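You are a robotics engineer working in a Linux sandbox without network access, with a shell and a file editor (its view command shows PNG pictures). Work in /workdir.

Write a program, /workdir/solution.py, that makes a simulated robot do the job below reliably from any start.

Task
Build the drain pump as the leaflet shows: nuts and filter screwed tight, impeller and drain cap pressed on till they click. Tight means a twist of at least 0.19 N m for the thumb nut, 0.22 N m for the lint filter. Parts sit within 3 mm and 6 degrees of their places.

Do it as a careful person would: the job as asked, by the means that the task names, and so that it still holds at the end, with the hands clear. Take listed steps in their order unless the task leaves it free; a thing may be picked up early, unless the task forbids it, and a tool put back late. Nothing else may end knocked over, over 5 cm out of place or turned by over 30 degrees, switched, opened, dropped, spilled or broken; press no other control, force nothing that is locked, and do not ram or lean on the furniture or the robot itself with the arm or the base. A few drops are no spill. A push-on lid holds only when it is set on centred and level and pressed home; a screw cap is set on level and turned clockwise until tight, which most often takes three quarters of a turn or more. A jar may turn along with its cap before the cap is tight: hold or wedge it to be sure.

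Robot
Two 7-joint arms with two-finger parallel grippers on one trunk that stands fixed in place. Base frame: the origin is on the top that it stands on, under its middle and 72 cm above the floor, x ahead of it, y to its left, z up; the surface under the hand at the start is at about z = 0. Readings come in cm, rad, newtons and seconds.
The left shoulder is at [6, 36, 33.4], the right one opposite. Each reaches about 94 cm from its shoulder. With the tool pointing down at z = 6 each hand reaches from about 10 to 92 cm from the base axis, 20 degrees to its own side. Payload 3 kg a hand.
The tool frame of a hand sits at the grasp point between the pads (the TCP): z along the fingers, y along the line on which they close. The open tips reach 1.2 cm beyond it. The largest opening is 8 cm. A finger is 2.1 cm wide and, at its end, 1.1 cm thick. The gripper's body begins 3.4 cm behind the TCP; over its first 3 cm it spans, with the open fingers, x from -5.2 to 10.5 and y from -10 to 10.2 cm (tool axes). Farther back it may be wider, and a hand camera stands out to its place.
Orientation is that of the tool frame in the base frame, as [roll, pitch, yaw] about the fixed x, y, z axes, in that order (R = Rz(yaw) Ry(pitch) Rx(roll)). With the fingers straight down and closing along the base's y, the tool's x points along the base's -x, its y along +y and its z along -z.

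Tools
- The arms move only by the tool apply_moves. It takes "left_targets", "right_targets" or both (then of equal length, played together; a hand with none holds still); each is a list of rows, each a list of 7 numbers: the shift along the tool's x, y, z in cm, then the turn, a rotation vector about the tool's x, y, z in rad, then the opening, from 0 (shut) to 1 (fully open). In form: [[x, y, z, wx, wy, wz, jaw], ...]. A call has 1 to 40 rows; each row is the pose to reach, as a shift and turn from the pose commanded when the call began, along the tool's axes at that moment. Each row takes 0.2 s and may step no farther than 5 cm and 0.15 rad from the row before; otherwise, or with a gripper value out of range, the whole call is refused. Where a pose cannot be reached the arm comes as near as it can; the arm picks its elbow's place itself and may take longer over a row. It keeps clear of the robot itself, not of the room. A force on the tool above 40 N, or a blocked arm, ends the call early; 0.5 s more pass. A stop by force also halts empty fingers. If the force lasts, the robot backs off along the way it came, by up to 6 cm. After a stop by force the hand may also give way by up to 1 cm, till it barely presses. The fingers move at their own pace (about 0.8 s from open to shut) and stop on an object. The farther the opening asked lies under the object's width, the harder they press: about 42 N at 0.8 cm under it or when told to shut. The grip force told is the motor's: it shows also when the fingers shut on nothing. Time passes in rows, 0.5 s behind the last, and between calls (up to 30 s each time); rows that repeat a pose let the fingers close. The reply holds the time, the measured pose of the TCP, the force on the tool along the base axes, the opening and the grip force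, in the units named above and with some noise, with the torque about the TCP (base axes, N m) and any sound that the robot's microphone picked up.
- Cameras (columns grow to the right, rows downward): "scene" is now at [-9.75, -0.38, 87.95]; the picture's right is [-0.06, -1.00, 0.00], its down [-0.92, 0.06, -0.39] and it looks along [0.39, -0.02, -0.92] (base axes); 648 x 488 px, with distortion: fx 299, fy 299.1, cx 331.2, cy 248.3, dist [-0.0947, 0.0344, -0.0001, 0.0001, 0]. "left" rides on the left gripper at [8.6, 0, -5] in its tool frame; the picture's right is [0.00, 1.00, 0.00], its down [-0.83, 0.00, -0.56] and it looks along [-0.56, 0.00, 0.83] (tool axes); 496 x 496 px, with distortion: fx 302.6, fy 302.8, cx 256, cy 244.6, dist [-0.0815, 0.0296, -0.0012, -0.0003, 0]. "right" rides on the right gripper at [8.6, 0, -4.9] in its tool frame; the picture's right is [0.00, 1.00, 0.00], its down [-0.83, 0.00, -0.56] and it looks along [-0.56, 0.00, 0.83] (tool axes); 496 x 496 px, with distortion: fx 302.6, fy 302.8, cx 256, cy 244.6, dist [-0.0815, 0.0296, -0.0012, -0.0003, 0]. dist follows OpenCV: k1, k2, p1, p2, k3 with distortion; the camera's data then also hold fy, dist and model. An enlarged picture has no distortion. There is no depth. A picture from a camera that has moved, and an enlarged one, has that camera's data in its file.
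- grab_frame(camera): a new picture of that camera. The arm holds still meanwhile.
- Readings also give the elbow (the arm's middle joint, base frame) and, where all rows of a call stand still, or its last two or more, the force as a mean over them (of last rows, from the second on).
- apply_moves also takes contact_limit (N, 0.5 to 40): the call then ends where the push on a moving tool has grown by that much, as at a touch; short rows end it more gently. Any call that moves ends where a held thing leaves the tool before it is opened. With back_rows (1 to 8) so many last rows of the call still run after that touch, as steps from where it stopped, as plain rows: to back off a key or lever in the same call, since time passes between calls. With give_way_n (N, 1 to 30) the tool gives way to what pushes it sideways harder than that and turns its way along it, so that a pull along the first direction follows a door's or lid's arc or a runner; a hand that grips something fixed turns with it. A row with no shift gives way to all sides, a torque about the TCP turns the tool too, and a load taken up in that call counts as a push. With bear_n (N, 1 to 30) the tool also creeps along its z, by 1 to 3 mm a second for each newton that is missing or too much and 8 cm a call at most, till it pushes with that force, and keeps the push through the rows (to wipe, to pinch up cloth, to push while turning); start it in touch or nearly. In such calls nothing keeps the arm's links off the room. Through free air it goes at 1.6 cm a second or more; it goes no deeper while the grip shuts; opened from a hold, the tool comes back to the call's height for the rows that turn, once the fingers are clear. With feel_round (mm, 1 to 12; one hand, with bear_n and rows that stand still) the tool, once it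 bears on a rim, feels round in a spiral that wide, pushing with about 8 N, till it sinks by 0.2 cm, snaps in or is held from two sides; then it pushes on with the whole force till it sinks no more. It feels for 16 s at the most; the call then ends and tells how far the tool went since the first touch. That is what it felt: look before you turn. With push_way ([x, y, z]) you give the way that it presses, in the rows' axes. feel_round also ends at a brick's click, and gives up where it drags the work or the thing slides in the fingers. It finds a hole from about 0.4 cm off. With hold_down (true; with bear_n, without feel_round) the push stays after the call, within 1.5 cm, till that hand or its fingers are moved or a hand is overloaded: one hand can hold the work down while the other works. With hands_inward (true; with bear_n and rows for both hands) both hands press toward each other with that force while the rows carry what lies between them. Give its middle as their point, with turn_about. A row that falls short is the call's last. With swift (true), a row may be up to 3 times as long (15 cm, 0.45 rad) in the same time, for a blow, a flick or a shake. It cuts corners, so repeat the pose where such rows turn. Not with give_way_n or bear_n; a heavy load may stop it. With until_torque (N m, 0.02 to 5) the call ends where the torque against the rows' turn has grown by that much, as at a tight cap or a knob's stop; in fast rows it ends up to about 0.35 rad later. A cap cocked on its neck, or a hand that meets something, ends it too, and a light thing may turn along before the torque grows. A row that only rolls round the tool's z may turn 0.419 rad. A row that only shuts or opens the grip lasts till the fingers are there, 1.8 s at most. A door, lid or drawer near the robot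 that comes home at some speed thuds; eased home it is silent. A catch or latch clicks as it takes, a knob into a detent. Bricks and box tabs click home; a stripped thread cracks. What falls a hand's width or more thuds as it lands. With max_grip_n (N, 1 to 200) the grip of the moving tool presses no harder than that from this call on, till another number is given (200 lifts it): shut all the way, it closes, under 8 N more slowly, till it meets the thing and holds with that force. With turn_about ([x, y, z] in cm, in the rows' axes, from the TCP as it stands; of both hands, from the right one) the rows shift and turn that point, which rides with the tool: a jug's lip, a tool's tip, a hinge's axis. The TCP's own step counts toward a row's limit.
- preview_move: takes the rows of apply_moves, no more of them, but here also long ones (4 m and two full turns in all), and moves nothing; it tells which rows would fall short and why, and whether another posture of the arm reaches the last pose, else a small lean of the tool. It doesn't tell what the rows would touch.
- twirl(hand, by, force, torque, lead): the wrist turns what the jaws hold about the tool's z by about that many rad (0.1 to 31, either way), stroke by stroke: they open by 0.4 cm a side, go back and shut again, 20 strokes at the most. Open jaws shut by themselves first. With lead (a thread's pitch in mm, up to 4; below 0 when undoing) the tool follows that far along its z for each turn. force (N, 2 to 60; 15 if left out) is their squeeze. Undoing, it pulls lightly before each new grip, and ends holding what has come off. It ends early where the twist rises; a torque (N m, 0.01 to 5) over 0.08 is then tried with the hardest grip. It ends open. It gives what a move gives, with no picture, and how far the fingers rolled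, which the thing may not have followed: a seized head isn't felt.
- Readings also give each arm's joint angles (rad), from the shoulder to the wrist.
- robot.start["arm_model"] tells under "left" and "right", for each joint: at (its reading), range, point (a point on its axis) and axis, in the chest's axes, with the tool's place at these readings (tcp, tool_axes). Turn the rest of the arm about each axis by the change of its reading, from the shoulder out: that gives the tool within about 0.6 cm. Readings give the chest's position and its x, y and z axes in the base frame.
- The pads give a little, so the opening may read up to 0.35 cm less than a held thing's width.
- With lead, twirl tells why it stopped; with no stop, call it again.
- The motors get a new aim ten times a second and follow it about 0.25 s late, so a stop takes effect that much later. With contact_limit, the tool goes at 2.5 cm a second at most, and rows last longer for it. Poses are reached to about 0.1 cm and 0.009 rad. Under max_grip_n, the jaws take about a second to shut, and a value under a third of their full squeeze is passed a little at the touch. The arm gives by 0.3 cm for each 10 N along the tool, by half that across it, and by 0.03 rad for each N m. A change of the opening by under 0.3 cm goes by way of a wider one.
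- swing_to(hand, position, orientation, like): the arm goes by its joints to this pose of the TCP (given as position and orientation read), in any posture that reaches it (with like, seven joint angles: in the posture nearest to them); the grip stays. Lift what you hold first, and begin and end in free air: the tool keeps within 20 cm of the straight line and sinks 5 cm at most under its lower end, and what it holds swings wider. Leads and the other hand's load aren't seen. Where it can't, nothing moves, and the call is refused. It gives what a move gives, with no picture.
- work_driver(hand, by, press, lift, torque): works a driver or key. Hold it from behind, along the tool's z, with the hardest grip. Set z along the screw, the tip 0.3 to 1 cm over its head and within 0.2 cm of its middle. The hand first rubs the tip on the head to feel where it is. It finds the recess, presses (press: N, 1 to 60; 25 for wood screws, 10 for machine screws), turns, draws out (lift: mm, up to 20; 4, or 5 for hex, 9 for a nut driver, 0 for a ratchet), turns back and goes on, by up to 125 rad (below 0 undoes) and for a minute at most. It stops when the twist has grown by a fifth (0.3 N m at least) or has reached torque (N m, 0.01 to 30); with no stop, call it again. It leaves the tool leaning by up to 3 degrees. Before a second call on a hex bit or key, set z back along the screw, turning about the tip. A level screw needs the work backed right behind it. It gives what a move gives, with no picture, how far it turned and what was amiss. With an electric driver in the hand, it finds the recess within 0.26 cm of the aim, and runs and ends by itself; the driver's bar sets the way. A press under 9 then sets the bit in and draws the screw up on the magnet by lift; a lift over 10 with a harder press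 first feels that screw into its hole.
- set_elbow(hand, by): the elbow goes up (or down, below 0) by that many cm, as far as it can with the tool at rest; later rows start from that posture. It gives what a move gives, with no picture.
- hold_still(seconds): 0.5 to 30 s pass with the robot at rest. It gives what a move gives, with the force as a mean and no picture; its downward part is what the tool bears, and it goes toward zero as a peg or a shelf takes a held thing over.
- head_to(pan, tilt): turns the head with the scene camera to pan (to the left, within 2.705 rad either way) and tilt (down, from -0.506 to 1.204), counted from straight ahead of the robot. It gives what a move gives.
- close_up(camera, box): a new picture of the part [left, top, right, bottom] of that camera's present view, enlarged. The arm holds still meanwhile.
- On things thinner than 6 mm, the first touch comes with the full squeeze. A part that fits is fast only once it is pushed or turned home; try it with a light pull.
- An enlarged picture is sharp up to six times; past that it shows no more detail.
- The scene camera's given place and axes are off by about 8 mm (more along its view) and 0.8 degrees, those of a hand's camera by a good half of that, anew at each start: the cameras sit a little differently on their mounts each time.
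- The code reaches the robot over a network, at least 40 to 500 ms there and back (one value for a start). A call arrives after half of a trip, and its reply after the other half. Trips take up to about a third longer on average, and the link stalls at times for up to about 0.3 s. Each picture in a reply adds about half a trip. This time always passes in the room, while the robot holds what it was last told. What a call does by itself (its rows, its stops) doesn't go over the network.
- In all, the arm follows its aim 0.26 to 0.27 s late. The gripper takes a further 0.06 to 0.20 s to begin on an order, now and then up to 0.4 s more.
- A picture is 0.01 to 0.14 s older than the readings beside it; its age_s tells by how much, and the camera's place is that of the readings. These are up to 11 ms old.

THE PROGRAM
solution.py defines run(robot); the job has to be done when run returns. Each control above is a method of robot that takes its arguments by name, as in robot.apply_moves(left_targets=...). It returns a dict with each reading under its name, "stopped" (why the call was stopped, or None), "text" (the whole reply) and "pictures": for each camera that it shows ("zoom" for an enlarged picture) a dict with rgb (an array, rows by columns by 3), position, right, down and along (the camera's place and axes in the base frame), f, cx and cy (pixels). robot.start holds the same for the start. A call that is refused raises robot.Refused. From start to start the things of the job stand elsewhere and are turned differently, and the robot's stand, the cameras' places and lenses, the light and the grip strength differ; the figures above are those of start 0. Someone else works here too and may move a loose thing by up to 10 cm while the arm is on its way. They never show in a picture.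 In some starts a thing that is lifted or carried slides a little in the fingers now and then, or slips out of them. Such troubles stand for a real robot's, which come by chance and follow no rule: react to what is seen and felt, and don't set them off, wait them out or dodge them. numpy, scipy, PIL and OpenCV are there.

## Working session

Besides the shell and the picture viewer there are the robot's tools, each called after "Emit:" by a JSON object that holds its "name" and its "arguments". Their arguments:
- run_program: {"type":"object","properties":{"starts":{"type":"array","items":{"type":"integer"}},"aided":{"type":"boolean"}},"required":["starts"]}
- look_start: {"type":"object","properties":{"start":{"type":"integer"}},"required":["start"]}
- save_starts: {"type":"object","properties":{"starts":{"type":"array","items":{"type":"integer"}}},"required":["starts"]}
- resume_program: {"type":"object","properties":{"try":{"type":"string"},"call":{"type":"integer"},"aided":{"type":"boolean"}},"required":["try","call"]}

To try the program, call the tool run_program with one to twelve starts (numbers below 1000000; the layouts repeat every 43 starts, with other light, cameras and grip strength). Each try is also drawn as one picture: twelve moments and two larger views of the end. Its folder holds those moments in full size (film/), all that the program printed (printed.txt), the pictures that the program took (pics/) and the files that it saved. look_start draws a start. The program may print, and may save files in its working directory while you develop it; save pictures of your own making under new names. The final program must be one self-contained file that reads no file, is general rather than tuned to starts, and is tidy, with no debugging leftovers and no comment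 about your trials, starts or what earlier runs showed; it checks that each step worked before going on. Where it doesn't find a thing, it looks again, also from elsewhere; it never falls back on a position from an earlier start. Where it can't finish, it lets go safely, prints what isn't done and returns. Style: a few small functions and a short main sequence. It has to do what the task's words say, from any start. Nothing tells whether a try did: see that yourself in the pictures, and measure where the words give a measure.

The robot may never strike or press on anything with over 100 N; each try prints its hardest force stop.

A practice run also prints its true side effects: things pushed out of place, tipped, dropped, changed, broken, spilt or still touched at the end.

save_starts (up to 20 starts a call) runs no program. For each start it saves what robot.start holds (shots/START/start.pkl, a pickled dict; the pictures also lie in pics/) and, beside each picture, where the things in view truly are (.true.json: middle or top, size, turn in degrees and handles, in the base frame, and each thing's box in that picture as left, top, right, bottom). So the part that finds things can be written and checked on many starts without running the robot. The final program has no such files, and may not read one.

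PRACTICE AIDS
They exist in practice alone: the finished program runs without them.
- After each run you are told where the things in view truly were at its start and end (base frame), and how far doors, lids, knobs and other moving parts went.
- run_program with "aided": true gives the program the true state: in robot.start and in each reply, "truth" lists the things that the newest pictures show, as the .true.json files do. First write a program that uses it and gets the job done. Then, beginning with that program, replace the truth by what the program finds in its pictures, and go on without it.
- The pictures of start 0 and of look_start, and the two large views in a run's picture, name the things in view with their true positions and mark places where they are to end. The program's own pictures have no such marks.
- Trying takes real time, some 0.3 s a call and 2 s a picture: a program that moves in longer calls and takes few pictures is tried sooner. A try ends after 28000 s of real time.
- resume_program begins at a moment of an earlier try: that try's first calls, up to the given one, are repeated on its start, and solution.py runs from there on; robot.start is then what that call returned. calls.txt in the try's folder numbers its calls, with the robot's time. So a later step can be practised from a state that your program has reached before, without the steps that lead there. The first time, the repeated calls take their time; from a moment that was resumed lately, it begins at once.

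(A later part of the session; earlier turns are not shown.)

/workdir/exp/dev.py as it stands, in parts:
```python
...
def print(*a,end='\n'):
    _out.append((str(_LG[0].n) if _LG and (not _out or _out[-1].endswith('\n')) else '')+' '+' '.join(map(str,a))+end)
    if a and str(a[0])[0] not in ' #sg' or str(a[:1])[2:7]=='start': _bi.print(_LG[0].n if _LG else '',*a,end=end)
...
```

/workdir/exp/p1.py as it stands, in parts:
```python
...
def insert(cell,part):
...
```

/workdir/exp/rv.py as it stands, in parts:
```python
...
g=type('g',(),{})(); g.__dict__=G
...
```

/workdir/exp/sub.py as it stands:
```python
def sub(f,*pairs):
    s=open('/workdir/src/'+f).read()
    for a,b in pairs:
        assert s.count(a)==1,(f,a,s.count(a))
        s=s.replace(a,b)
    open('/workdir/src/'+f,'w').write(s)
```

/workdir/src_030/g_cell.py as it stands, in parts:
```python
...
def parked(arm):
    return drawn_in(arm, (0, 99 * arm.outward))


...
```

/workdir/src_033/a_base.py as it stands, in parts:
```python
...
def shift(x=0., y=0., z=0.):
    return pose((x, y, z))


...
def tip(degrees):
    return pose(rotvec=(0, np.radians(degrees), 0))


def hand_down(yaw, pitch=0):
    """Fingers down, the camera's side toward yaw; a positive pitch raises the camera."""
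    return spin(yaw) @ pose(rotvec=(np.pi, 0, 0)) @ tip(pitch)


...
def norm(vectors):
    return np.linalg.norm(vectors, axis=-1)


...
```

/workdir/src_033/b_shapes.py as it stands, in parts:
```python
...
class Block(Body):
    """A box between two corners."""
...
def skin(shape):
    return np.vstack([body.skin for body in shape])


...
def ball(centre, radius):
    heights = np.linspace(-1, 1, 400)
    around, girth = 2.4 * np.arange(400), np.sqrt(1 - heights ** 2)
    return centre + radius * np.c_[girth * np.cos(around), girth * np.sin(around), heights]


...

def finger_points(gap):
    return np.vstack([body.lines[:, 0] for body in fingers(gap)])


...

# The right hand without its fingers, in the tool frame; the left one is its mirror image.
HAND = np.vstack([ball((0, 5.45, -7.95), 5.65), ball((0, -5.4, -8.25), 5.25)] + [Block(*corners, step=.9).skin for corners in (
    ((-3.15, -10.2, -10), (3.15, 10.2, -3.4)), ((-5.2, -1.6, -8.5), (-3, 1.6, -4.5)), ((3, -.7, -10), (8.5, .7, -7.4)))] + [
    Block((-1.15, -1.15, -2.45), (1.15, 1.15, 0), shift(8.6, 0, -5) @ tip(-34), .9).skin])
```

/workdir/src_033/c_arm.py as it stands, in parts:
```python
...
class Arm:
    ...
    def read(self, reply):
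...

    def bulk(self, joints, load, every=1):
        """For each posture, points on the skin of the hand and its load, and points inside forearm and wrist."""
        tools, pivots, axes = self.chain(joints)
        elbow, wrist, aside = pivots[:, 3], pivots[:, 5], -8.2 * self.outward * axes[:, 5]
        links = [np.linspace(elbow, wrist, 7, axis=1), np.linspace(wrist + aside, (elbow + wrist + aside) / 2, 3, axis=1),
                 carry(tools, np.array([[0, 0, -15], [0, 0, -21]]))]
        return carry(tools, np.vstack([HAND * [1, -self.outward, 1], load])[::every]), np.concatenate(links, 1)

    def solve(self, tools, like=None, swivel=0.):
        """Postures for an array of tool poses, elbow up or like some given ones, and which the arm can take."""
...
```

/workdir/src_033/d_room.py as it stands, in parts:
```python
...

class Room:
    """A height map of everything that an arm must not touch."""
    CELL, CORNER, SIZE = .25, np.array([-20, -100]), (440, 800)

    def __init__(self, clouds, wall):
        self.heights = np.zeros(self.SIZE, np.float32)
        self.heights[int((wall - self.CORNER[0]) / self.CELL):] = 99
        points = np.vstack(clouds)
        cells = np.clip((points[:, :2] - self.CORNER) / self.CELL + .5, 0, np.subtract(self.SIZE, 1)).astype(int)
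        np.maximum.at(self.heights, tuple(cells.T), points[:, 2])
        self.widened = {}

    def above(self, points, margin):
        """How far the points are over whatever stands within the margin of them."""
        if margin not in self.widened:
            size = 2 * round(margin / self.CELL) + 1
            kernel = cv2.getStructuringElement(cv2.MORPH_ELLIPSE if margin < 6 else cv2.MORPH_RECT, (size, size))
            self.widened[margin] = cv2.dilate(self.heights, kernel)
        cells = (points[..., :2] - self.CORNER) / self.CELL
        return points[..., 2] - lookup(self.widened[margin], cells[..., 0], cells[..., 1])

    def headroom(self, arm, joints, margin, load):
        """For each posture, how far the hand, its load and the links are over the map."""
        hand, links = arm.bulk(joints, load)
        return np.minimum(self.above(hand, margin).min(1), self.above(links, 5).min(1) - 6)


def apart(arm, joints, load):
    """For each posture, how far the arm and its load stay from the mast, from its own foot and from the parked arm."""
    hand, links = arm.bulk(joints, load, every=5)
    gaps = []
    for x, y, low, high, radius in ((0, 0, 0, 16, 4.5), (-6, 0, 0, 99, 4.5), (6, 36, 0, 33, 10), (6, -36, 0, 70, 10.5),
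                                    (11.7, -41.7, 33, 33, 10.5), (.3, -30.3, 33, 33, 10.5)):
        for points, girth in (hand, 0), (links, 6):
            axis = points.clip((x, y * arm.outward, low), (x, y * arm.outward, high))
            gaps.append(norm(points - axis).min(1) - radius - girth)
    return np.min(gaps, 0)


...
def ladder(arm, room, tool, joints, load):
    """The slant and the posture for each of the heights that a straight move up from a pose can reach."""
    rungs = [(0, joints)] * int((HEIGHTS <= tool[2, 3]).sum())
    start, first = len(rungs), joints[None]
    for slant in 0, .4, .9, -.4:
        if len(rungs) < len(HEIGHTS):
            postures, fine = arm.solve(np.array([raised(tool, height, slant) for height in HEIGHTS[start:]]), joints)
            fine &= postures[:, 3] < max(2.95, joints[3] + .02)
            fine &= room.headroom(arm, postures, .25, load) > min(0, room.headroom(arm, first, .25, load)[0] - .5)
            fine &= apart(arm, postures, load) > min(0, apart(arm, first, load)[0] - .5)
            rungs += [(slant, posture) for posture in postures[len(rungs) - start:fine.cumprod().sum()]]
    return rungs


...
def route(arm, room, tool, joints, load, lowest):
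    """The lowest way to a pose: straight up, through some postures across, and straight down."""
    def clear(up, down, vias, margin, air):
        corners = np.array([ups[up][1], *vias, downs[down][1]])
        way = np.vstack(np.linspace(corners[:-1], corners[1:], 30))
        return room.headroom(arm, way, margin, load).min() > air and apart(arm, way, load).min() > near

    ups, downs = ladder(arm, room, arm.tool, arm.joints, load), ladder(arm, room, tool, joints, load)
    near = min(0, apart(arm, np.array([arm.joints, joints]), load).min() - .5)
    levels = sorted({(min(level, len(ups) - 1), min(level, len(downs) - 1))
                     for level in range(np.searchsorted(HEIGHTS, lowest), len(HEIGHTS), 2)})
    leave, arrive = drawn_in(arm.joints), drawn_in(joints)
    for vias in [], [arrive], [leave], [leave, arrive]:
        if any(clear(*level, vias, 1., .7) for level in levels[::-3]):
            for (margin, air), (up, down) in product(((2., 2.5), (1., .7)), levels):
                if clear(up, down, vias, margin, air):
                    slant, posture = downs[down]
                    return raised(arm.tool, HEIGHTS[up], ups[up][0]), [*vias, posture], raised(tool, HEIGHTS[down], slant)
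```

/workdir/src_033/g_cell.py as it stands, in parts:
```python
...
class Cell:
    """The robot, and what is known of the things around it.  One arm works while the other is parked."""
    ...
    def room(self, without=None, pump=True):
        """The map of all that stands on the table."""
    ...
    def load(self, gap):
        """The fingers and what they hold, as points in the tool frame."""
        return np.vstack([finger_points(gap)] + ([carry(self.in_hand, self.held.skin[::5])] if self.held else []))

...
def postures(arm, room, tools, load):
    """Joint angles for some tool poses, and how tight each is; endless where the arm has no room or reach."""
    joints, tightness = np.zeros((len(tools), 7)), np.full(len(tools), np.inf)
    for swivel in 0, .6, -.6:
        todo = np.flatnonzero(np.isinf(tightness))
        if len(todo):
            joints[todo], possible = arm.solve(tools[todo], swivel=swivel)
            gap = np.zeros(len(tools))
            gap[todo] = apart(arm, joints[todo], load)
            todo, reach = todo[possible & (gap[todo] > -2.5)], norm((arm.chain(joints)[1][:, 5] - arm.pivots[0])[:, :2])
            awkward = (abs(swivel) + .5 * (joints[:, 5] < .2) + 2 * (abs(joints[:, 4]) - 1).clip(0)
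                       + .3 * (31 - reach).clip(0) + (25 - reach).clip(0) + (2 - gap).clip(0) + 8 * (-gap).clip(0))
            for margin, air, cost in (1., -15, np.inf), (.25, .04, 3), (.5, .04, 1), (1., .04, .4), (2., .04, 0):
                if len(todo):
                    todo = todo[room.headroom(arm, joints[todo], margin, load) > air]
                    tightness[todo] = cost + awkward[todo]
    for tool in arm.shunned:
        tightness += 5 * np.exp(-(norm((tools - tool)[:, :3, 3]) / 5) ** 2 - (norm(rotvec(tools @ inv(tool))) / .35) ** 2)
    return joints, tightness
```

View /tmp/m.png

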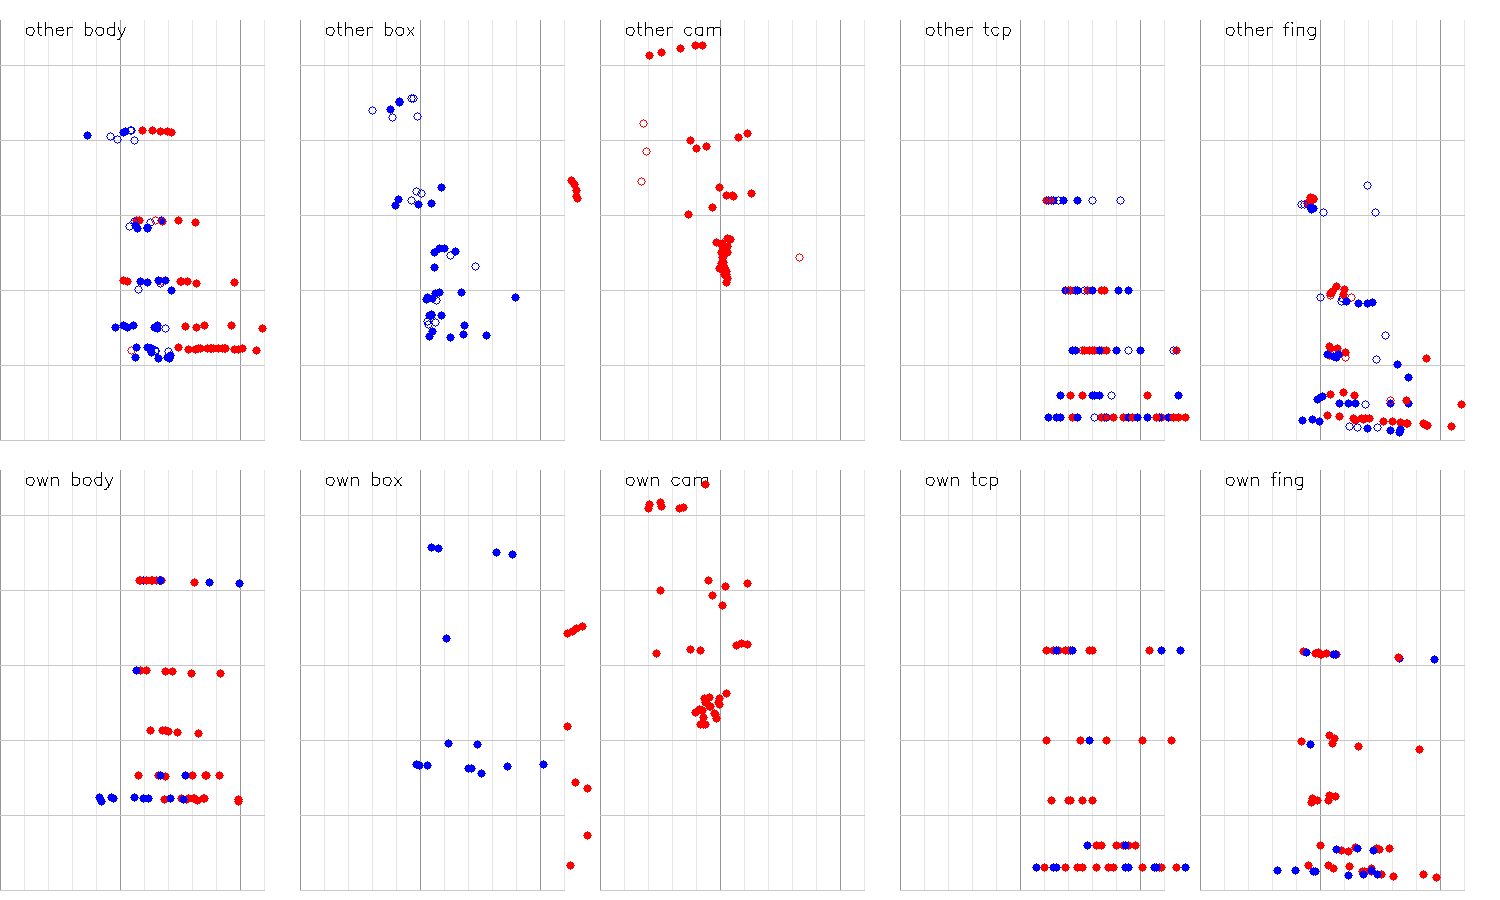

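```bash
cd /workdir; sed -n 1,94p src/b_shapes.py; cat exp/why.py
```

```text
# ---------------------------------------------------------------- shapes

class Body:
    """What all solids have: a place, a box around them, and points on their skin."""

    def moved(self, matrix):
        body = copy(self)
        body.place, body.skin = matrix @ self.place, carry(matrix, self.skin)
        return body

    def crossing(self, points, eye):
        """The rays from the points to the eye, and where they enter and leave the box."""
        local = carry(inv(self.place), np.vstack([points, eye]))
        start, way = local[:-1], unit(local[-1] - local[:-1]) + 1e-9
        ends = (self.low + .015 - start) / way, (self.high - .015 - start) / way
        return start, way, np.minimum(*ends).max(1).clip(.05), np.maximum(*ends).min(1).clip(None, norm(eye - points))


class Turned(Body):
    """A body of revolution, given by its closed outline of (radius, height) corners."""
    GRAIN = .01

    def __init__(self, outline, place=np.eye(4), smooth=()):
        self.outline, self.place = np.array(outline, float), place
        (radius, top), foot = self.outline.max(0), self.outline[:, 1].min()
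        self.low, self.high = np.array([-radius, -radius, foot]), np.array([radius, radius, top])
        self.corner = np.array([0, foot]) - 3 * self.GRAIN
        cells = np.round((self.outline - self.corner) / self.GRAIN).astype(np.int32)
        section = cv2.fillPoly(np.zeros(cells.max(0)[::-1] + 4, np.uint8), [cells], 1)
        section[:, :3] = section[:, 3:4]
        self.section = cv2.erode(section, np.ones((5, 5))) > 0
        self.sides = list(zip(self.outline, np.roll(self.outline, -1, 0)))
        rims = [(index, self.circle(*corner)) for index, corner in enumerate(self.outline) if corner[0] > 0]
        self.rims = np.vstack([rim for _, rim in rims])
        corners = np.concatenate([[index] * len(rim) for index, rim in rims])
        normals = (np.roll(self.outline, -1, 0) - self.outline)[:, ::-1] * (1, -1)
        self.faces = normals[[corners - 1, corners]]
        self.sharp = ~np.isin(corners, smooth)
        self.skin = carry(place, np.vstack([self.circle(*corner)[:, 0] for a, b in self.sides
                                            for corner in np.linspace(a, b, int(norm(b - a) / .3) + 2)]))

    @staticmethod
    def circle(radius, height):
        around = np.linspace(0, 2 * np.pi, int(12 + 16 * radius), endpoint=False)
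        cos, sin, flat = np.cos(around), np.sin(around), 0 * around
        return np.stack([np.c_[radius * cos, radius * sin, flat + height], np.c_[-sin, cos, flat]], 1)

    def edges(self, eye):
        """Points and directions of the rims, and of the flanks as seen from the eye."""
        x, y, z = carry(inv(self.place), eye[None])[0]
        sight = (x, y, z) - self.rims[:, 0]
        facing = (self.faces * np.c_[(sight[:, :2] * unit(self.rims[:, 0, :2])).sum(1), sight[:, 2]]).sum(2)
        found = [self.rims[self.sharp | (facing.prod(0) < 0)]]
        for (r0, z0), (r1, z1) in self.sides:
            if z1 - z0 > .25 and r0 > 0:
                grazing = (r0 + (r1 - r0) * (z - z0) / (z1 - z0)) / (np.hypot(x, y) + 1e-6)
                for side in (1, -1) if abs(grazing) < 1 else ():
                    around = np.arctan2(y, x) + side * np.arccos(grazing)
                    ends = [(r * np.cos(around), r * np.sin(around), h) for r, h in ((r0, z0), (r1, z1))]
                    found.append(line(*np.array(ends)))
        return placed(self.place, np.vstack(found))

    def hides(self, points, eye):
        start, way, enter, leave = self.crossing(points, eye)
        hit = leave > enter
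        along = enter[hit, None] + (leave - enter)[hit, None] * np.linspace(0, 1, 26) ** 1.5
        x, y, z = start[hit].T[..., None] + way[hit].T[..., None] * along
        hit[hit] = lookup(self.section, (z - self.corner[1]) / self.GRAIN, (np.hypot(x, y) - self.corner[0]) / self.GRAIN).any(1)
        return hit


class Block(Body):
    """A box between two corners."""

    def __init__(self, low, high, place=np.eye(4), step=.3):
        self.low, self.high, self.place = np.minimum(low, high), np.maximum(low, high), place
        corners = np.stack(np.meshgrid(*zip(self.low, self.high)), -1).reshape(-1, 3)
        self.lines = np.vstack([line(a, b) for a in corners for b in corners if (a < b).sum() == 1 > (a > b).sum()])
        ticks = [np.linspace(a, b, int((b - a) / step) + 2) for a, b in zip(self.low, self.high)]
        grid = np.stack(np.meshgrid(*ticks), -1).reshape(-1, 3)
        self.skin = carry(place, grid[((grid == self.low) | (grid == self.high)).any(1)])

    def edges(self, eye):
        return placed(self.place, self.lines)

    def hides(self, points, eye):
        _, _, enter, leave = self.crossing(points, eye)
        return leave > enter


def line(start, end):
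    count = int(min(norm(end - start) / .3, 24)) + 1
    points = start + (end - start) * ((np.arange(count) + .5) / count)[:, None]

_route=route; _seen=[]
def route(arm,room,tool,joints,load,lowest):
    w=_route(arm,room,tool,joints,load,lowest)
    if w is None and not (_seen and norm((_seen[-1]-tool)[:3,3])<8):
        ups, downs = ladder(arm, room, arm.tool, arm.joints, load), ladder(arm, room, tool, joints, load)
        ac=np.linspace(ups[-1][1],downs[-1][1],30); _seen.append(tool)
        def bad(t,q,L):
            o=[]
            for sl in 0,.4,.9:
                T=raised(t,HEIGHTS[min(len(L),len(HEIGHTS)-1)],sl); p,f=arm.solve(T[None],q); o.append('%d q4 %.2f h%.1f a%.1f'%(f[0],p[0,3],room.headroom(arm,p,.25,load)[0],apart(arm,p,load)[0]))
            return o
        print('NOROUTE',arm.side,arm.tool[:3,3],arm.joints,'->',tool[:3,3],joints,'ups',HEIGHTS[len(ups)-1],'downs',HEIGHTS[len(downs)-1],'head %.1f'%room.headroom(arm,ac,1.,load).min(),'apart %.1f'%apart(arm,ac,load).min(),apart(arm,ac,load).argmin(),bad(tool,joints,downs) if len(downs)<20 else '', bad(arm.tool,arm.joints,ups) if len(ups)<20 else '')
    return w
```

```bash
cd /workdir; cat > /tmp/e1.py <<'EOF'
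exec(open('/workdir/exp/sub.py').read())
sub('b_shapes.py',
('''
# The right hand without its fingers, in the tool frame; the left one is its mirror image.
HAND = np.vstack([ball((0, 5.45, -7.95), 5.65), ball((0, -5.4, -8.25), 5.25)] + [Block(*corners, step=.9).skin for corners in (
    ((-3.15, -10.2, -10), (3.15, 10.2, -3.4)), ((-5.2, -1.6, -8.5), (-3, 1.6, -4.5)), ((3, -.7, -10), (8.5, .7, -7.4)))] + [
    Block((-1.15, -1.15, -2.45), (1.15, 1.15, 0), shift(8.6, 0, -5) @ tip(-34), .9).skin])
''','''HAND, HAND_OUTLINE = hand_points(.9), hand_points(2.6)
'''),
('''def finger_points(gap):''','''def hand_points(step):
    """Points on the right hand without its fingers, in the tool frame; the left one is its mirror image."""
    boxes = ((-3.15, -10.2, -10), (3.15, 10.2, -3.4)), ((-5.2, -1.6, -8.5), (-3, 1.6, -4.5)), ((3, -.7, -10), (8.5, .7, -7.4))
    camera = Block((-1.15, -1.15, -2.45), (1.15, 1.15, 0), shift(8.6, 0, -5) @ tip(-34), step)
    bulges = np.vstack([ball((0, 5.45, -7.95), 5.65), ball((0, -5.4, -8.25), 5.25)])[::round(step ** 2)]
    return np.vstack([bulges, skin([camera] + [Block(*corners, step=step) for corners in boxes])])


def finger_points(gap):'''))
sub('c_arm.py',
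('def bulk(self, joints, load, every=1):','def bulk(self, joints, hand, load):'),
('np.vstack([HAND * [1, -self.outward, 1], load])[::every])','np.vstack([hand * [1, -self.outward, 1], load]))'))
sub('d_room.py',
('hand, links = arm.bulk(joints, load)\n','hand, links = arm.bulk(joints, HAND, load)\n'),
('arm.bulk(joints, load, every=5)','arm.bulk(joints, HAND_OUTLINE, load[::5])'),
('''    for x, y, low, high, radius in ((0, 0, 0, 16, 4.5), (-6, 0, 0, 99, 4.5), (6, 36, 0, 33, 10), (6, -36, 0, 70, 10.5),
                                    (11.7, -41.7, 33, 33, 10.5), (.3, -30.3, 33, 33, 10.5)):
''','''    for x, y, low, high, radius in TRUNK:
'''),
('''

class Room:''','''
# Upright capsules (x, y outward, from z, to z, radius): the mast, an arm's own foot, and the other arm when it is parked.
TRUNK = ((0, 0, 0, 16, 4.5), (-6, 0, 0, 99, 4.5), (6, 36, 0, 13, 10.1), (6, 36, 0, 33, 8),
         (6, -36, 0, 13, 10.5), (6, -36, 0, 70, 8.3), (11.7, -41.7, 33, 33, 8.3), (.3, -30.3, 33, 33, 8.3))


class Room:'''),
('> min(0, apart(arm, first, load)[0] - .5)','> np.clip(apart(arm, first, load)[0] - 1, -.2, 1) - 9 * (apart(arm, first, load)[0] < -.2)'),
('near = min(0, apart(arm, np.array([arm.joints, joints]), load).min() - .5)','near = min(2, apart(arm, np.array([arm.joints, joints, ups[-1][1], downs[-1][1]]), load).min() - .3)'))
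sub('d_room.py',
('> np.clip(apart(arm, first, load)[0] - 1, -.2, 1) - 9 * (apart(arm, first, load)[0] < -.2)','> min(0, apart(arm, first, load)[0] - .2)'))
sub('g_cell.py',
('(gap[todo] > -2.5)','(gap[todo] > 0)'),
('(2 - gap).clip(0) + 8 * (-gap).clip(0))','.6 * (4 - gap).clip(0) + 4 * (1 - gap).clip(0))'))
EOF
python3 /tmp/e1.py; ./mk.sh; cat > /tmp/h.py <<'EOF'
exec(open('/workdir/exp/rv.py').read())
sys.path.insert(0,'/workdir/exp'); from t12 import S
import re
class R: start=pickle.load(open('/workdir/shots/1/start.pkl','rb'))
cell=g.Cell(R); arm=cell.arms[1]; room=g.Room([np.zeros((1,3))],89); room.heights[:]=-99
print(len(g.HAND),len(g.HAND_OUTLINE))
rows=[]
for name,a,off,z,pitch,op,d,short,why,_ in S:
    c=(6,36 if name=='other' else -36); ds=np.arange(9,26,.1)
    T=np.array([g.shift(c[0]+r*np.cos(np.radians(a)),c[1]+r*np.sin(np.radians(a)),z)@g.hand_down(a+off+180*(pitch>0),pitch) for r in ds])
    ok=np.isfinite(g.postures(arm,room,T,g.finger_points(op*8))[1]); mine=ds[ok.argmax()] if ok.any() else 99
    rows.append((mine-d-short,name,a,off,z,pitch,d+short,mine,why))
e=np.array([r[0] for r in rows]); print(np.percentile(e,[0,5,25,50,75,95,100]))
for r in sorted(rows):
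    if r[0]<-.25 or r[0]>1.5: print('%5.1f %-5s az%4.0f off%4.0f z%4.1f p%4.0f true %4.1f mine %4.1f %s'%r)
EOF
OMP_NUM_THREADS=1 python3 /tmp/h.py
```

```text
1902 273
[-0.9  -0.35  0.27  0.8   2.42  5.2  77.4 ]
 -0.9 other az -43 off -32 z 1.5 p -22 true 15.3 mine 14.4 the arm would meet the robot
 -0.7 other az -22 off  25 z 6.0 p -25 true 14.5 mine 13.8 the arm would meet the other
 -0.6 other az -52 off -31 z16.0 p -13 true 14.2 mine 13.6 the arm would meet the other
 -0.5 other az -47 off -28 z 1.5 p -12 true 16.2 mine 15.7 the arm would meet the robot
 -0.5 other az -55 off  35 z10.0 p  52 true 13.5 mine 13.0 the arm would meet the robot
 -0.5 other az -21 off -34 z10.0 p  39 true 13.4 mine 12.9 the arm would meet the robot
 -0.5 own   az  13 off  30 z 6.0 p  57 true 13.0 mine 12.5 the arm would meet the robot
 -0.5 own   az   3 off  28 z10.0 p  52 true 12.9 mine 12.4 the arm would meet the robot
 -0.5 other az -25 off  -9 z 6.0 p -39 true 12.3 mine 11.8 the arm would meet the robot
 -0.3 own   az  10 off  52 z 1.5 p -34 true 17.2 mine 16.9 the arm would meet the robot
 -0.3 other az -14 off -25 z10.0 p -17 true 14.5 mine 14.2 the arm would meet the robot
 -0.3 other az  -9 off -26 z 6.0 p  53 true 13.0 mine 12.7 the arm would meet the robot
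 -0.3 own   az -26 off  22 z10.0 p  60 true 12.5 mine 12.2 the arm would meet the robot
  1.6 own   az  -3 off   3 z10.0 p -17 true 23.6 mine 25.2 joint 4 at its end (1 is at 
  1.6 own   az   3 off  23 z 3.0 p -36 true 14.4 mine 16.0 the arm would meet the robot
  1.6 other az -16 off  33 z16.0 p -20 true 12.4 mine 14.0 the arm would meet the robot
  1.6 other az -13 off   6 z10.0 p  37 true 12.0 mine 13.6 the arm would meet the other
  1.6 own   az   1 off  -2 z10.0 p  47 true 12.0 mine 13.6 joint 4 at its end (1 is at 
  1.7 own   az -35 off  27 z 1.5 p -33 true 14.4 mine 16.1 the arm would meet the robot
  1.7 own   az   9 off  22 z 1.5 p -33 true 14.5 mine 16.2 the arm would meet the robot
  1.7 own   az -37 off  32 z 3.0 p  37 true 14.3 mine 16.0 the arm would meet the robot
  1.7 other az -53 off -35 z 6.0 p  35 true 13.4 mine 15.1 the arm would meet the robot
  1.7 own   az   8 off  -5 z 6.0 p -44 true 12.4 mine 14.1 joint 4 at its end (1 is at 
  1.7 own   az  14 off  -6 z 1.5 p -41 true 11.4 mine 13.1 the arm would meet the robot
  1.8 own   az -29 off  10 z 6.0 p -19 true 22.1 mine 23.9 joint 4 at its end (1 is at 
  1.8 own   az -43 off  21 z 3.0 p -39 true 12.8 mine 14.6 the arm would meet the robot
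  1.9 own   az -25 off  24 z 6.0 p -20 true 22.0 mine 23.9 joint 4 at its end (1 is at 
  1.9 own   az -41 off  19 z 1.5 p -39 true 11.9 mine 13.8 the arm would meet the robot
  2.0 own   az   7 off  22 z 1.5 p -20 true 18.6 mine 20.6 the arm would meet the robot
  2.0 other az -21 off  12 z10.0 p  31 true 13.0 mine 15.0 the arm would meet the other
  2.0 own   az -27 off -32 z 1.5 p -42 true 11.5 mine 13.5 the arm would meet the robot
  2.1 own   az   2 off  12 z10.0 p -16 true 23.6 mine 25.7 joint 4 at its end (1 is at 
  2.2 own   az -36 off -25 z 1.5 p  28 true 15.9 mine 18.1 the arm would meet the robot
  2.3 own   az   1 off  14 z 3.0 p -36 true 13.6 mine 15.9 joint 4, 7 at its end (1 is 
  2.3 other az  -8 off   0 z16.0 p -12 true 13.0 mine 15.3 the arm would meet the other
  2.4 own   az   5 off   8 z 1.5 p -26 true 16.7 mine 19.1 joint 4, 7 at its end (1 is 
  2.4 own   az -38 off  12 z 3.0 p -41 true 11.5 mine 13.9 joint 4, 7 at its end (1 is 
  2.5 own   az -42 off  29 z 3.0 p  35 true 14.3 mine 16.8 the arm would meet the robot
  2.7 own   az   3 off  13 z 1.5 p -15 true 19.7 mine 22.4 the arm would meet the robot
  2.7 own   az  -3 off  10 z 6.0 p -42 true 12.2 mine 14.9 joint 4, 7 at its end (1 is 
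  2.8 own   az -40 off  -9 z 1.5 p  25 true 16.5 mine 19.3 the arm would meet the robot
  2.8 own   az -35 off   8 z 6.0 p  44 true 11.3 mine 14.1 the arm would meet the robot
  2.8 own   az -33 off -14 z10.0 p  47 true 11.1 mine 13.9 the arm would meet the robot
  2.9 own   az -27 off  -0 z10.0 p -32 true 16.4 mine 19.3 joint 4, 7 at its end (1 is 
  3.1 own   az -39 off  37 z10.0 p  42 true 13.6 mine 16.7 the arm would meet the robot
  3.1 own   az -39 off -21 z16.0 p  45 true 11.4 mine 14.5 the arm would meet the robot
  3.2 own   az -28 off -48 z 1.5 p -25 true 15.6 mine 18.8 the arm would meet the robot
  3.2 own   az -27 off  19 z16.0 p -44 true 11.5 mine 14.7 the arm would meet the robot
  3.4 own   az   1 off   7 z16.0 p  42 true 11.9 mine 15.3 the arm would meet the robot
  3.5 own   az  -4 off -27 z16.0 p  40 true 13.0 mine 16.5 the arm would meet the robot
  3.5 own   az   7 off -24 z16.0 p  40 true 12.9 mine 16.4 the arm would meet the robot
  3.6 own   az  10 off -12 z16.0 p -22 true 19.1 mine 22.7 joint 4, 7 at its end (1 is 
  3.6 other az -41 off  -3 z 6.0 p  32 true 12.6 mine 16.2 the arm would meet the other
  3.6 own   az   6 off   4 z16.0 p  43 true 11.1 mine 14.7 the arm would meet the robot
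  3.7 own   az  10 off  -9 z10.0 p -27 true 17.7 mine 21.4 joint 4, 7 at its end (1 is 
  3.7 own   az  13 off -19 z 1.5 p -31 true 13.2 mine 16.9 joint 4, 7 at its end (1 is 
  3.8 own   az   8 off  23 z16.0 p -14 true 22.1 mine 25.9 the arm would meet the robot
  3.9 own   az -34 off  34 z16.0 p -27 true 17.8 mine 21.7 the arm would meet the robot
  3.9 own   az -41 off  14 z16.0 p -27 true 16.7 mine 20.6 the arm would meet the robot
  4.0 own   az   8 off  13 z16.0 p -21 true 19.0 mine 23.0 the arm would meet the robot
  4.0 own   az -31 off  22 z16.0 p -30 true 15.9 mine 19.9 the arm would meet the robot
  4.0 own   az -26 off   9 z16.0 p -39 true 12.1 mine 16.1 the arm would meet the robot
  4.0 own   az   5 off  24 z16.0 p  41 true 12.0 mine 16.0 the arm would meet the robot
  4.1 own   az  12 off -22 z10.0 p -35 true 14.4 mine 18.5 joint 4, 7 at its end (1 is 
  4.2 own   az  10 off   9 z16.0 p -39 true 12.2 mine 16.4 the arm would meet the robot
  4.3 own   az   8 off  20 z16.0 p  25 true 17.1 mine 21.4 the arm would meet the robot
  4.3 own   az   2 off  24 z16.0 p  31 true 15.4 mine 19.7 the arm would meet the robot
  4.4 own   az -26 off  33 z10.0 p  34 true 15.1 mine 19.5 the arm would meet the robot
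  4.4 own   az   5 off -32 z10.0 p -40 true 12.9 mine 17.3 the arm would meet the robot
  4.4 own   az -27 off -29 z10.0 p -38 true 13.2 mine 17.6 joint 4, 7 at its end (1 is 
  4.4 own   az -45 off  -3 z16.0 p  40 true 11.6 mine 16.0 the arm would meet the robot
  5.2 own   az -41 off  25 z16.0 p  26 true 16.4 mine 21.6 joint 2, 4 at its end (1 is 
  5.2 own   az  -4 off -19 z10.0 p  27 true 16.3 mine 21.5 the arm would meet the robot
  8.6 other az -58 off -22 z 6.0 p  58 true 12.9 mine 21.5 the arm would meet the robot
  8.7 other az -54 off -30 z 1.5 p  43 true 14.3 mine 23.0 the arm would meet the robot
 74.2 own   az -29 off  15 z10.0 p -11 true 24.8 mine 99.0 the arm would meet the robot
 75.6 own   az  -4 off  14 z10.0 p -15 true 23.4 mine 99.0 the arm would meet the robot
 76.1 own   az -40 off   3 z16.0 p -12 true 22.9 mine 99.0 the arm would meet the robot
 76.9 own   az -27 off -19 z 6.0 p -10 true 22.1 mine 99.0 joint 4, 7 at its end (1 is 
 77.3 own   az -43 off -32 z16.0 p -10 true 21.7 mine 99.0 joint 2, 4 at its end (1 is 
 77.4 own   az -33 off -17 z 6.0 p -13 true 21.6 mine 99.0 joint 4, 7 at its end (1 is 
```

```bash
cd /workdir; cat > /tmp/h.py <<'EOF'
exec(open('/workdir/exp/rv.py').read())
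class R: start=pickle.load(open('/workdir/shots/1/start.pkl','rb'))
cell=g.Cell(R); arm=cell.arms[1]; print(arm.limits.T)
def comps(arm,q,load):
    hand, links = arm.bulk(q[None], g.HAND_OUTLINE,load); o=[]
    for x, y, low, high, radius in g.TRUNK:
        for points, girth in (hand, 0), (links, 6):
            axis = points.clip((x, y * arm.outward, low), (x, y * arm.outward, high)); d=g.norm(points - axis)[0] - radius - girth
            if d.min()<1: o.append((x,y,high,girth,int(d.argmin()),round(float(d.min()),1),points[0,d.argmin()].round(0).tolist()))
    return o
for name,a,off,z,pitch,r in (('own',-35,8,6,44,11.3),('own',-35,8,6,44,13),('own',-33,-14,10,47,11.1),('own',-45,-3,16,40,11.6),('own',-40,-9,1.5,25,16.5),('own',-38,12,3,-41,11.5),('other',-54,-30,1.5,43,14.3),('other',-41,-3,6,32,12.6)):
    c=(6,36 if name=='other' else -36); T=g.shift(c[0]+r*np.cos(np.radians(a)),c[1]+r*np.sin(np.radians(a)),z)@g.hand_down(a+off+180*(pitch>0),pitch)
    print(name,a,off,z,pitch,r)
    for sw in 0,.6,-.6:
        q,ok=arm.solve(T[None],swivel=sw); print('  ',q[0],ok,comps(arm,q[0],g.finger_points(4)))
EOF
OMP_NUM_THREADS=1 python3 /tmp/h.py
```

```text
[[-2.86 -1.73 -2.86  0.1  -2.86 -0.58 -3.65]
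 [ 2.86  1.73  2.86  3.04  2.86  3.12  2.08]]
own -35 8 6 44 11.3
   [-0.55  0.02 -0.    3.07 -0.07  0.83 -0.01] [False] [(6, 36, 13, 0, 122, -2.2, [12.0, -40.0, 16.0]), (6, 36, 33, 0, 122, -0.6, [12.0, -40.0, 16.0])]
   [-1.16  0.02  0.6   3.07 -0.1   0.83  0.01] [False] [(6, 36, 13, 0, 122, -2.2, [12.0, -40.0, 16.0]), (6, 36, 33, 0, 122, -0.6, [12.0, -40.0, 16.0])]
   [ 0.06  0.02 -0.6   3.07 -0.05  0.82 -0.02] [False] [(6, 36, 13, 0, 122, -2.2, [12.0, -40.0, 16.0]), (6, 36, 33, 0, 122, -0.6, [12.0, -40.0, 16.0])]
own -35 8 6 44 13
   [-0.55  0.04 -0.    3.02 -0.08  0.85 -0.01] [False] [(6, 36, 13, 0, 122, -0.6, [14.0, -41.0, 16.0])]
   [-1.17  0.05  0.59  3.02 -0.13  0.85  0.03] [False] [(6, 36, 13, 0, 122, -0.6, [14.0, -41.0, 16.0])]
   [ 0.07  0.05 -0.6   3.02 -0.02  0.85 -0.05] [False] [(6, 36, 13, 0, 122, -0.6, [14.0, -41.0, 16.0])]
own -33 -14 10 47 11.1
   [-0.69 -0.16 -0.01  3.07  0.1   1.06  0.03] [False] [(6, 36, 13, 0, 394, -0.9, [12.0, -43.0, 10.0]), (6, 36, 33, 0, 118, -0.4, [12.0, -40.0, 20.0])]
   [-1.21 -0.19  0.57  3.06  0.23  1.07 -0.06] [False] [(6, 36, 13, 0, 394, -0.9, [12.0, -43.0, 10.0]), (6, 36, 33, 0, 118, -0.4, [12.0, -40.0, 20.0])]
   [-0.17 -0.19 -0.6   3.07 -0.04  1.05  0.14] [False] [(6, 36, 13, 0, 394, -0.9, [12.0, -43.0, 10.0]), (6, 36, 33, 0, 118, -0.4, [12.0, -40.0, 20.0])]
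own -45 -3 16 40 11.6
   [-0.81 -0.58 -0.    3.12  0.02  1.31  0.02] [False] [(6, 36, 13, 0, 396, 0.4, [12.0, -44.0, 16.0]), (6, 36, 33, 0, 118, -0.9, [10.0, -42.0, 25.0])]
   [-1.2  -0.64  0.53  3.11  0.28  1.34 -0.22] [False] [(6, 36, 13, 0, 396, 0.4, [12.0, -44.0, 16.0]), (6, 36, 33, 0, 118, -0.9, [10.0, -42.0, 25.0])]
   [-0.42 -0.64 -0.53  3.11 -0.25  1.34  0.25] [False] [(6, 36, 13, 0, 396, 0.4, [12.0, -44.0, 16.0]), (6, 36, 33, 0, 118, -0.9, [10.0, -42.0, 25.0])]
own -40 -9 1.5 25 16.5
   [-0.8   0.18  0.09  3.09  0.15  0.32 -0.01] [False] [(6, 36, 13, 0, 117, -0.9, [13.0, -42.0, 12.0])]
   [-1.29  0.2   0.41  3.08 -0.27  0.32  0.26] [False] [(6, 36, 13, 0, 117, -0.9, [13.0, -42.0, 12.0])]
   [-0.19  0.2  -0.35  3.06  0.58  0.37 -0.28] [False] [(6, 36, 13, 0, 117, -0.9, [13.0, -42.0, 12.0])]
own -38 12 3 -41 11.5
   [-0.56  0.16 -0.03  3.06 -0.14  0.64 -3.13] [False] [(6, 36, 13, 0, 378, -0.4, [15.0, -40.0, 3.0])]
   [-1.2   0.19  0.5   3.05 -0.38  0.67 -2.97] [False] [(6, 36, 13, 0, 378, -0.4, [15.0, -40.0, 3.0])]
   [ 0.09  0.19 -0.55  3.06  0.13  0.64 -3.31] [False] [(6, 36, 13, 0, 378, -0.4, [15.0, -40.0, 3.0])]
other -54 -30 1.5 43 14.3
   [ 1.19  0.86  0.13  2.2  -0.33 -0.63 -3.23] [False] [(0, 0, 16, 6, 7, -2.1, [8.0, 4.0, 11.0]), (6, -36, 13, 0, 118, -0.2, [13.0, 28.0, 11.0])]
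   [ 0.85  0.95  0.56  2.22  0.07 -0.6   2.45] [False] [(0, 0, 16, 6, 7, -1.4, [4.0, 8.0, 16.0]), (6, -36, 13, 0, 118, -0.2, [13.0, 28.0, 11.0])]
   [ 1.21  0.86  0.1   2.19 -0.35 -0.63 -3.2 ] [False] [(0, 0, 16, 6, 7, -1.9, [8.0, 3.0, 11.0]), (6, -36, 13, 0, 118, -0.2, [13.0, 28.0, 11.0])]
other -41 -3 6 32 12.6
   [0.9  0.73 0.52 1.99 0.61 0.29 1.46] [ True] [(6, -36, 13, 0, 118, -3.5, [11.0, 31.0, 15.0]), (6, -36, 70, 0, 117, -1.6, [10.0, 31.0, 17.0])]
   [0.66 0.84 0.72 2.02 0.06 0.22 1.85] [False] [(6, -36, 13, 0, 118, -3.5, [11.0, 31.0, 15.0]), (6, -36, 70, 0, 117, -1.6, [10.0, 31.0, 17.0])]
   [ 1.59  0.67 -0.22  1.91  1.27  0.61  1.1 ] [ True] [(6, -36, 13, 0, 118, -3.5, [11.0, 31.0, 15.0]), (6, -36, 70, 0, 117, -1.6, [10.0, 31.0, 17.0]), (6, -36, 70, 6, 7, 0.1, [14.0, 24.0, 30.0]), (0.3, -30.3, 33, 6, 7, 0.9, [14.0, 24.0, 30.0])]
```

```bash
cd /workdir; python3 - <<'EOF'
import json,glob,numpy as np
out=[]
for n in range(20):
    seen={}
    for f in glob.glob(f'shots/{n}/pics/*.true.json'):
        t=json.load(open(f)); t=[v for v in t.values() if isinstance(v,list) and (not v or isinstance(v[0],dict))]
        for x in (t[0] if t else []):
            if 'centre' in x: seen[x['name'],round(x['centre'][0]),round(x['centre'][1])]=x
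    m=[x['centre'][1]-21.5 for k,x in seen.items() if 'red' in k[0]]; mx=[x['centre'][0]-3 for k,x in seen.items() if 'red' in k[0]]
    print(n,mx,m,len([k for k in seen if k[0] not in('pump leaflet','pump motor','blue work board')]),end=' | ')
    for k,x in seen.items():
        c=np.array(x['centre']); r=np.hypot(c[0]-6,abs(c[1])-36)
        if r<21: out.append((r,n,k[0],c.round(1).tolist(),x.get('tilt')))
print()
for o in sorted(out): print('%.1f'%o[0],*o[1:])
EOF
```

```text
0 [25.5] [2.0] 11 | 1 [30.5] [12.0] 11 | 2 [30.5] [7.0] 11 | 3 [30.5] [2.0] 11 | 4 [30.5] [-3.0] 11 | 5 [30.5] [2.0] 11 | 6 [30.5] [-3.0] 11 | 7 [25.5] [-3.0] 11 | 8 [30.5] [-3.0] 11 | 9 [30.5] [-8.0] 11 | 10 [30.5] [-18.0] 9 | 11 [30.5] [2.0] 11 | 12 [30.5] [12.0] 11 | 13 [30.5] [2.0] 11 | 14 [30.5] [2.0] 11 | 15 [30.5] [2.0] 11 | 16 [30.5] [12.0] 11 | 17 [30.5] [2.0] 11 | 18 [30.5] [2.0] 11 | 19 [30.5] [12.0] 11 | 
12.9 12 brass bearing [18.4, 32.4, 1.4] 90
14.0 16 brass bearing [15.3, 25.5, 0.8] 0
14.9 10 thumb nut [19.1, -28.8, 1.2] 0
15.3 14 lint filter [20.7, -31.7, 3.6] 0
15.4 7 lint filter [21.4, -36.8, 3.6] 0
16.8 13 magnet rotor [17.0, 23.3, 3.5] 0
17.2 13 drain cap [15.6, -21.7, 1.0] 0
17.4 0 thumb nut [23.1, -32.9, 1.2] 0
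17.7 1 shaft seal [18.9, 23.9, 0.5] 0
17.7 5 magnet rotor [22.8, 30.3, 4.5] 0
17.8 0 lint filter [19.1, -24.0, 4.6] 0
18.1 6 lint filter [24.1, -36.0, 3.6] 0
18.6 11 thumb nut [20.5, -24.4, 2.2] 0
18.8 9 lint filter [24.7, -38.3, 4.6] 0
19.0 5 impeller [21.8, 25.4, 2.0] 0
19.4 5 drain cap [23.2, -27.0, 2.0] 0
19.9 9 thumb nut [12.7, -17.3, 1.3] 90
20.0 19 magnet rotor [15.3, 18.3, 3.5] 0
20.5 11 brass bearing [25.7, 30.5, 1.8] 0
20.7 7 impeller [19.9, 20.6, 2.0] 0
20.8 11 impeller [15.0, 17.2, 1.0] 0
20.8 15 shaft seal [26.4, 31.7, 1.5] 0
```

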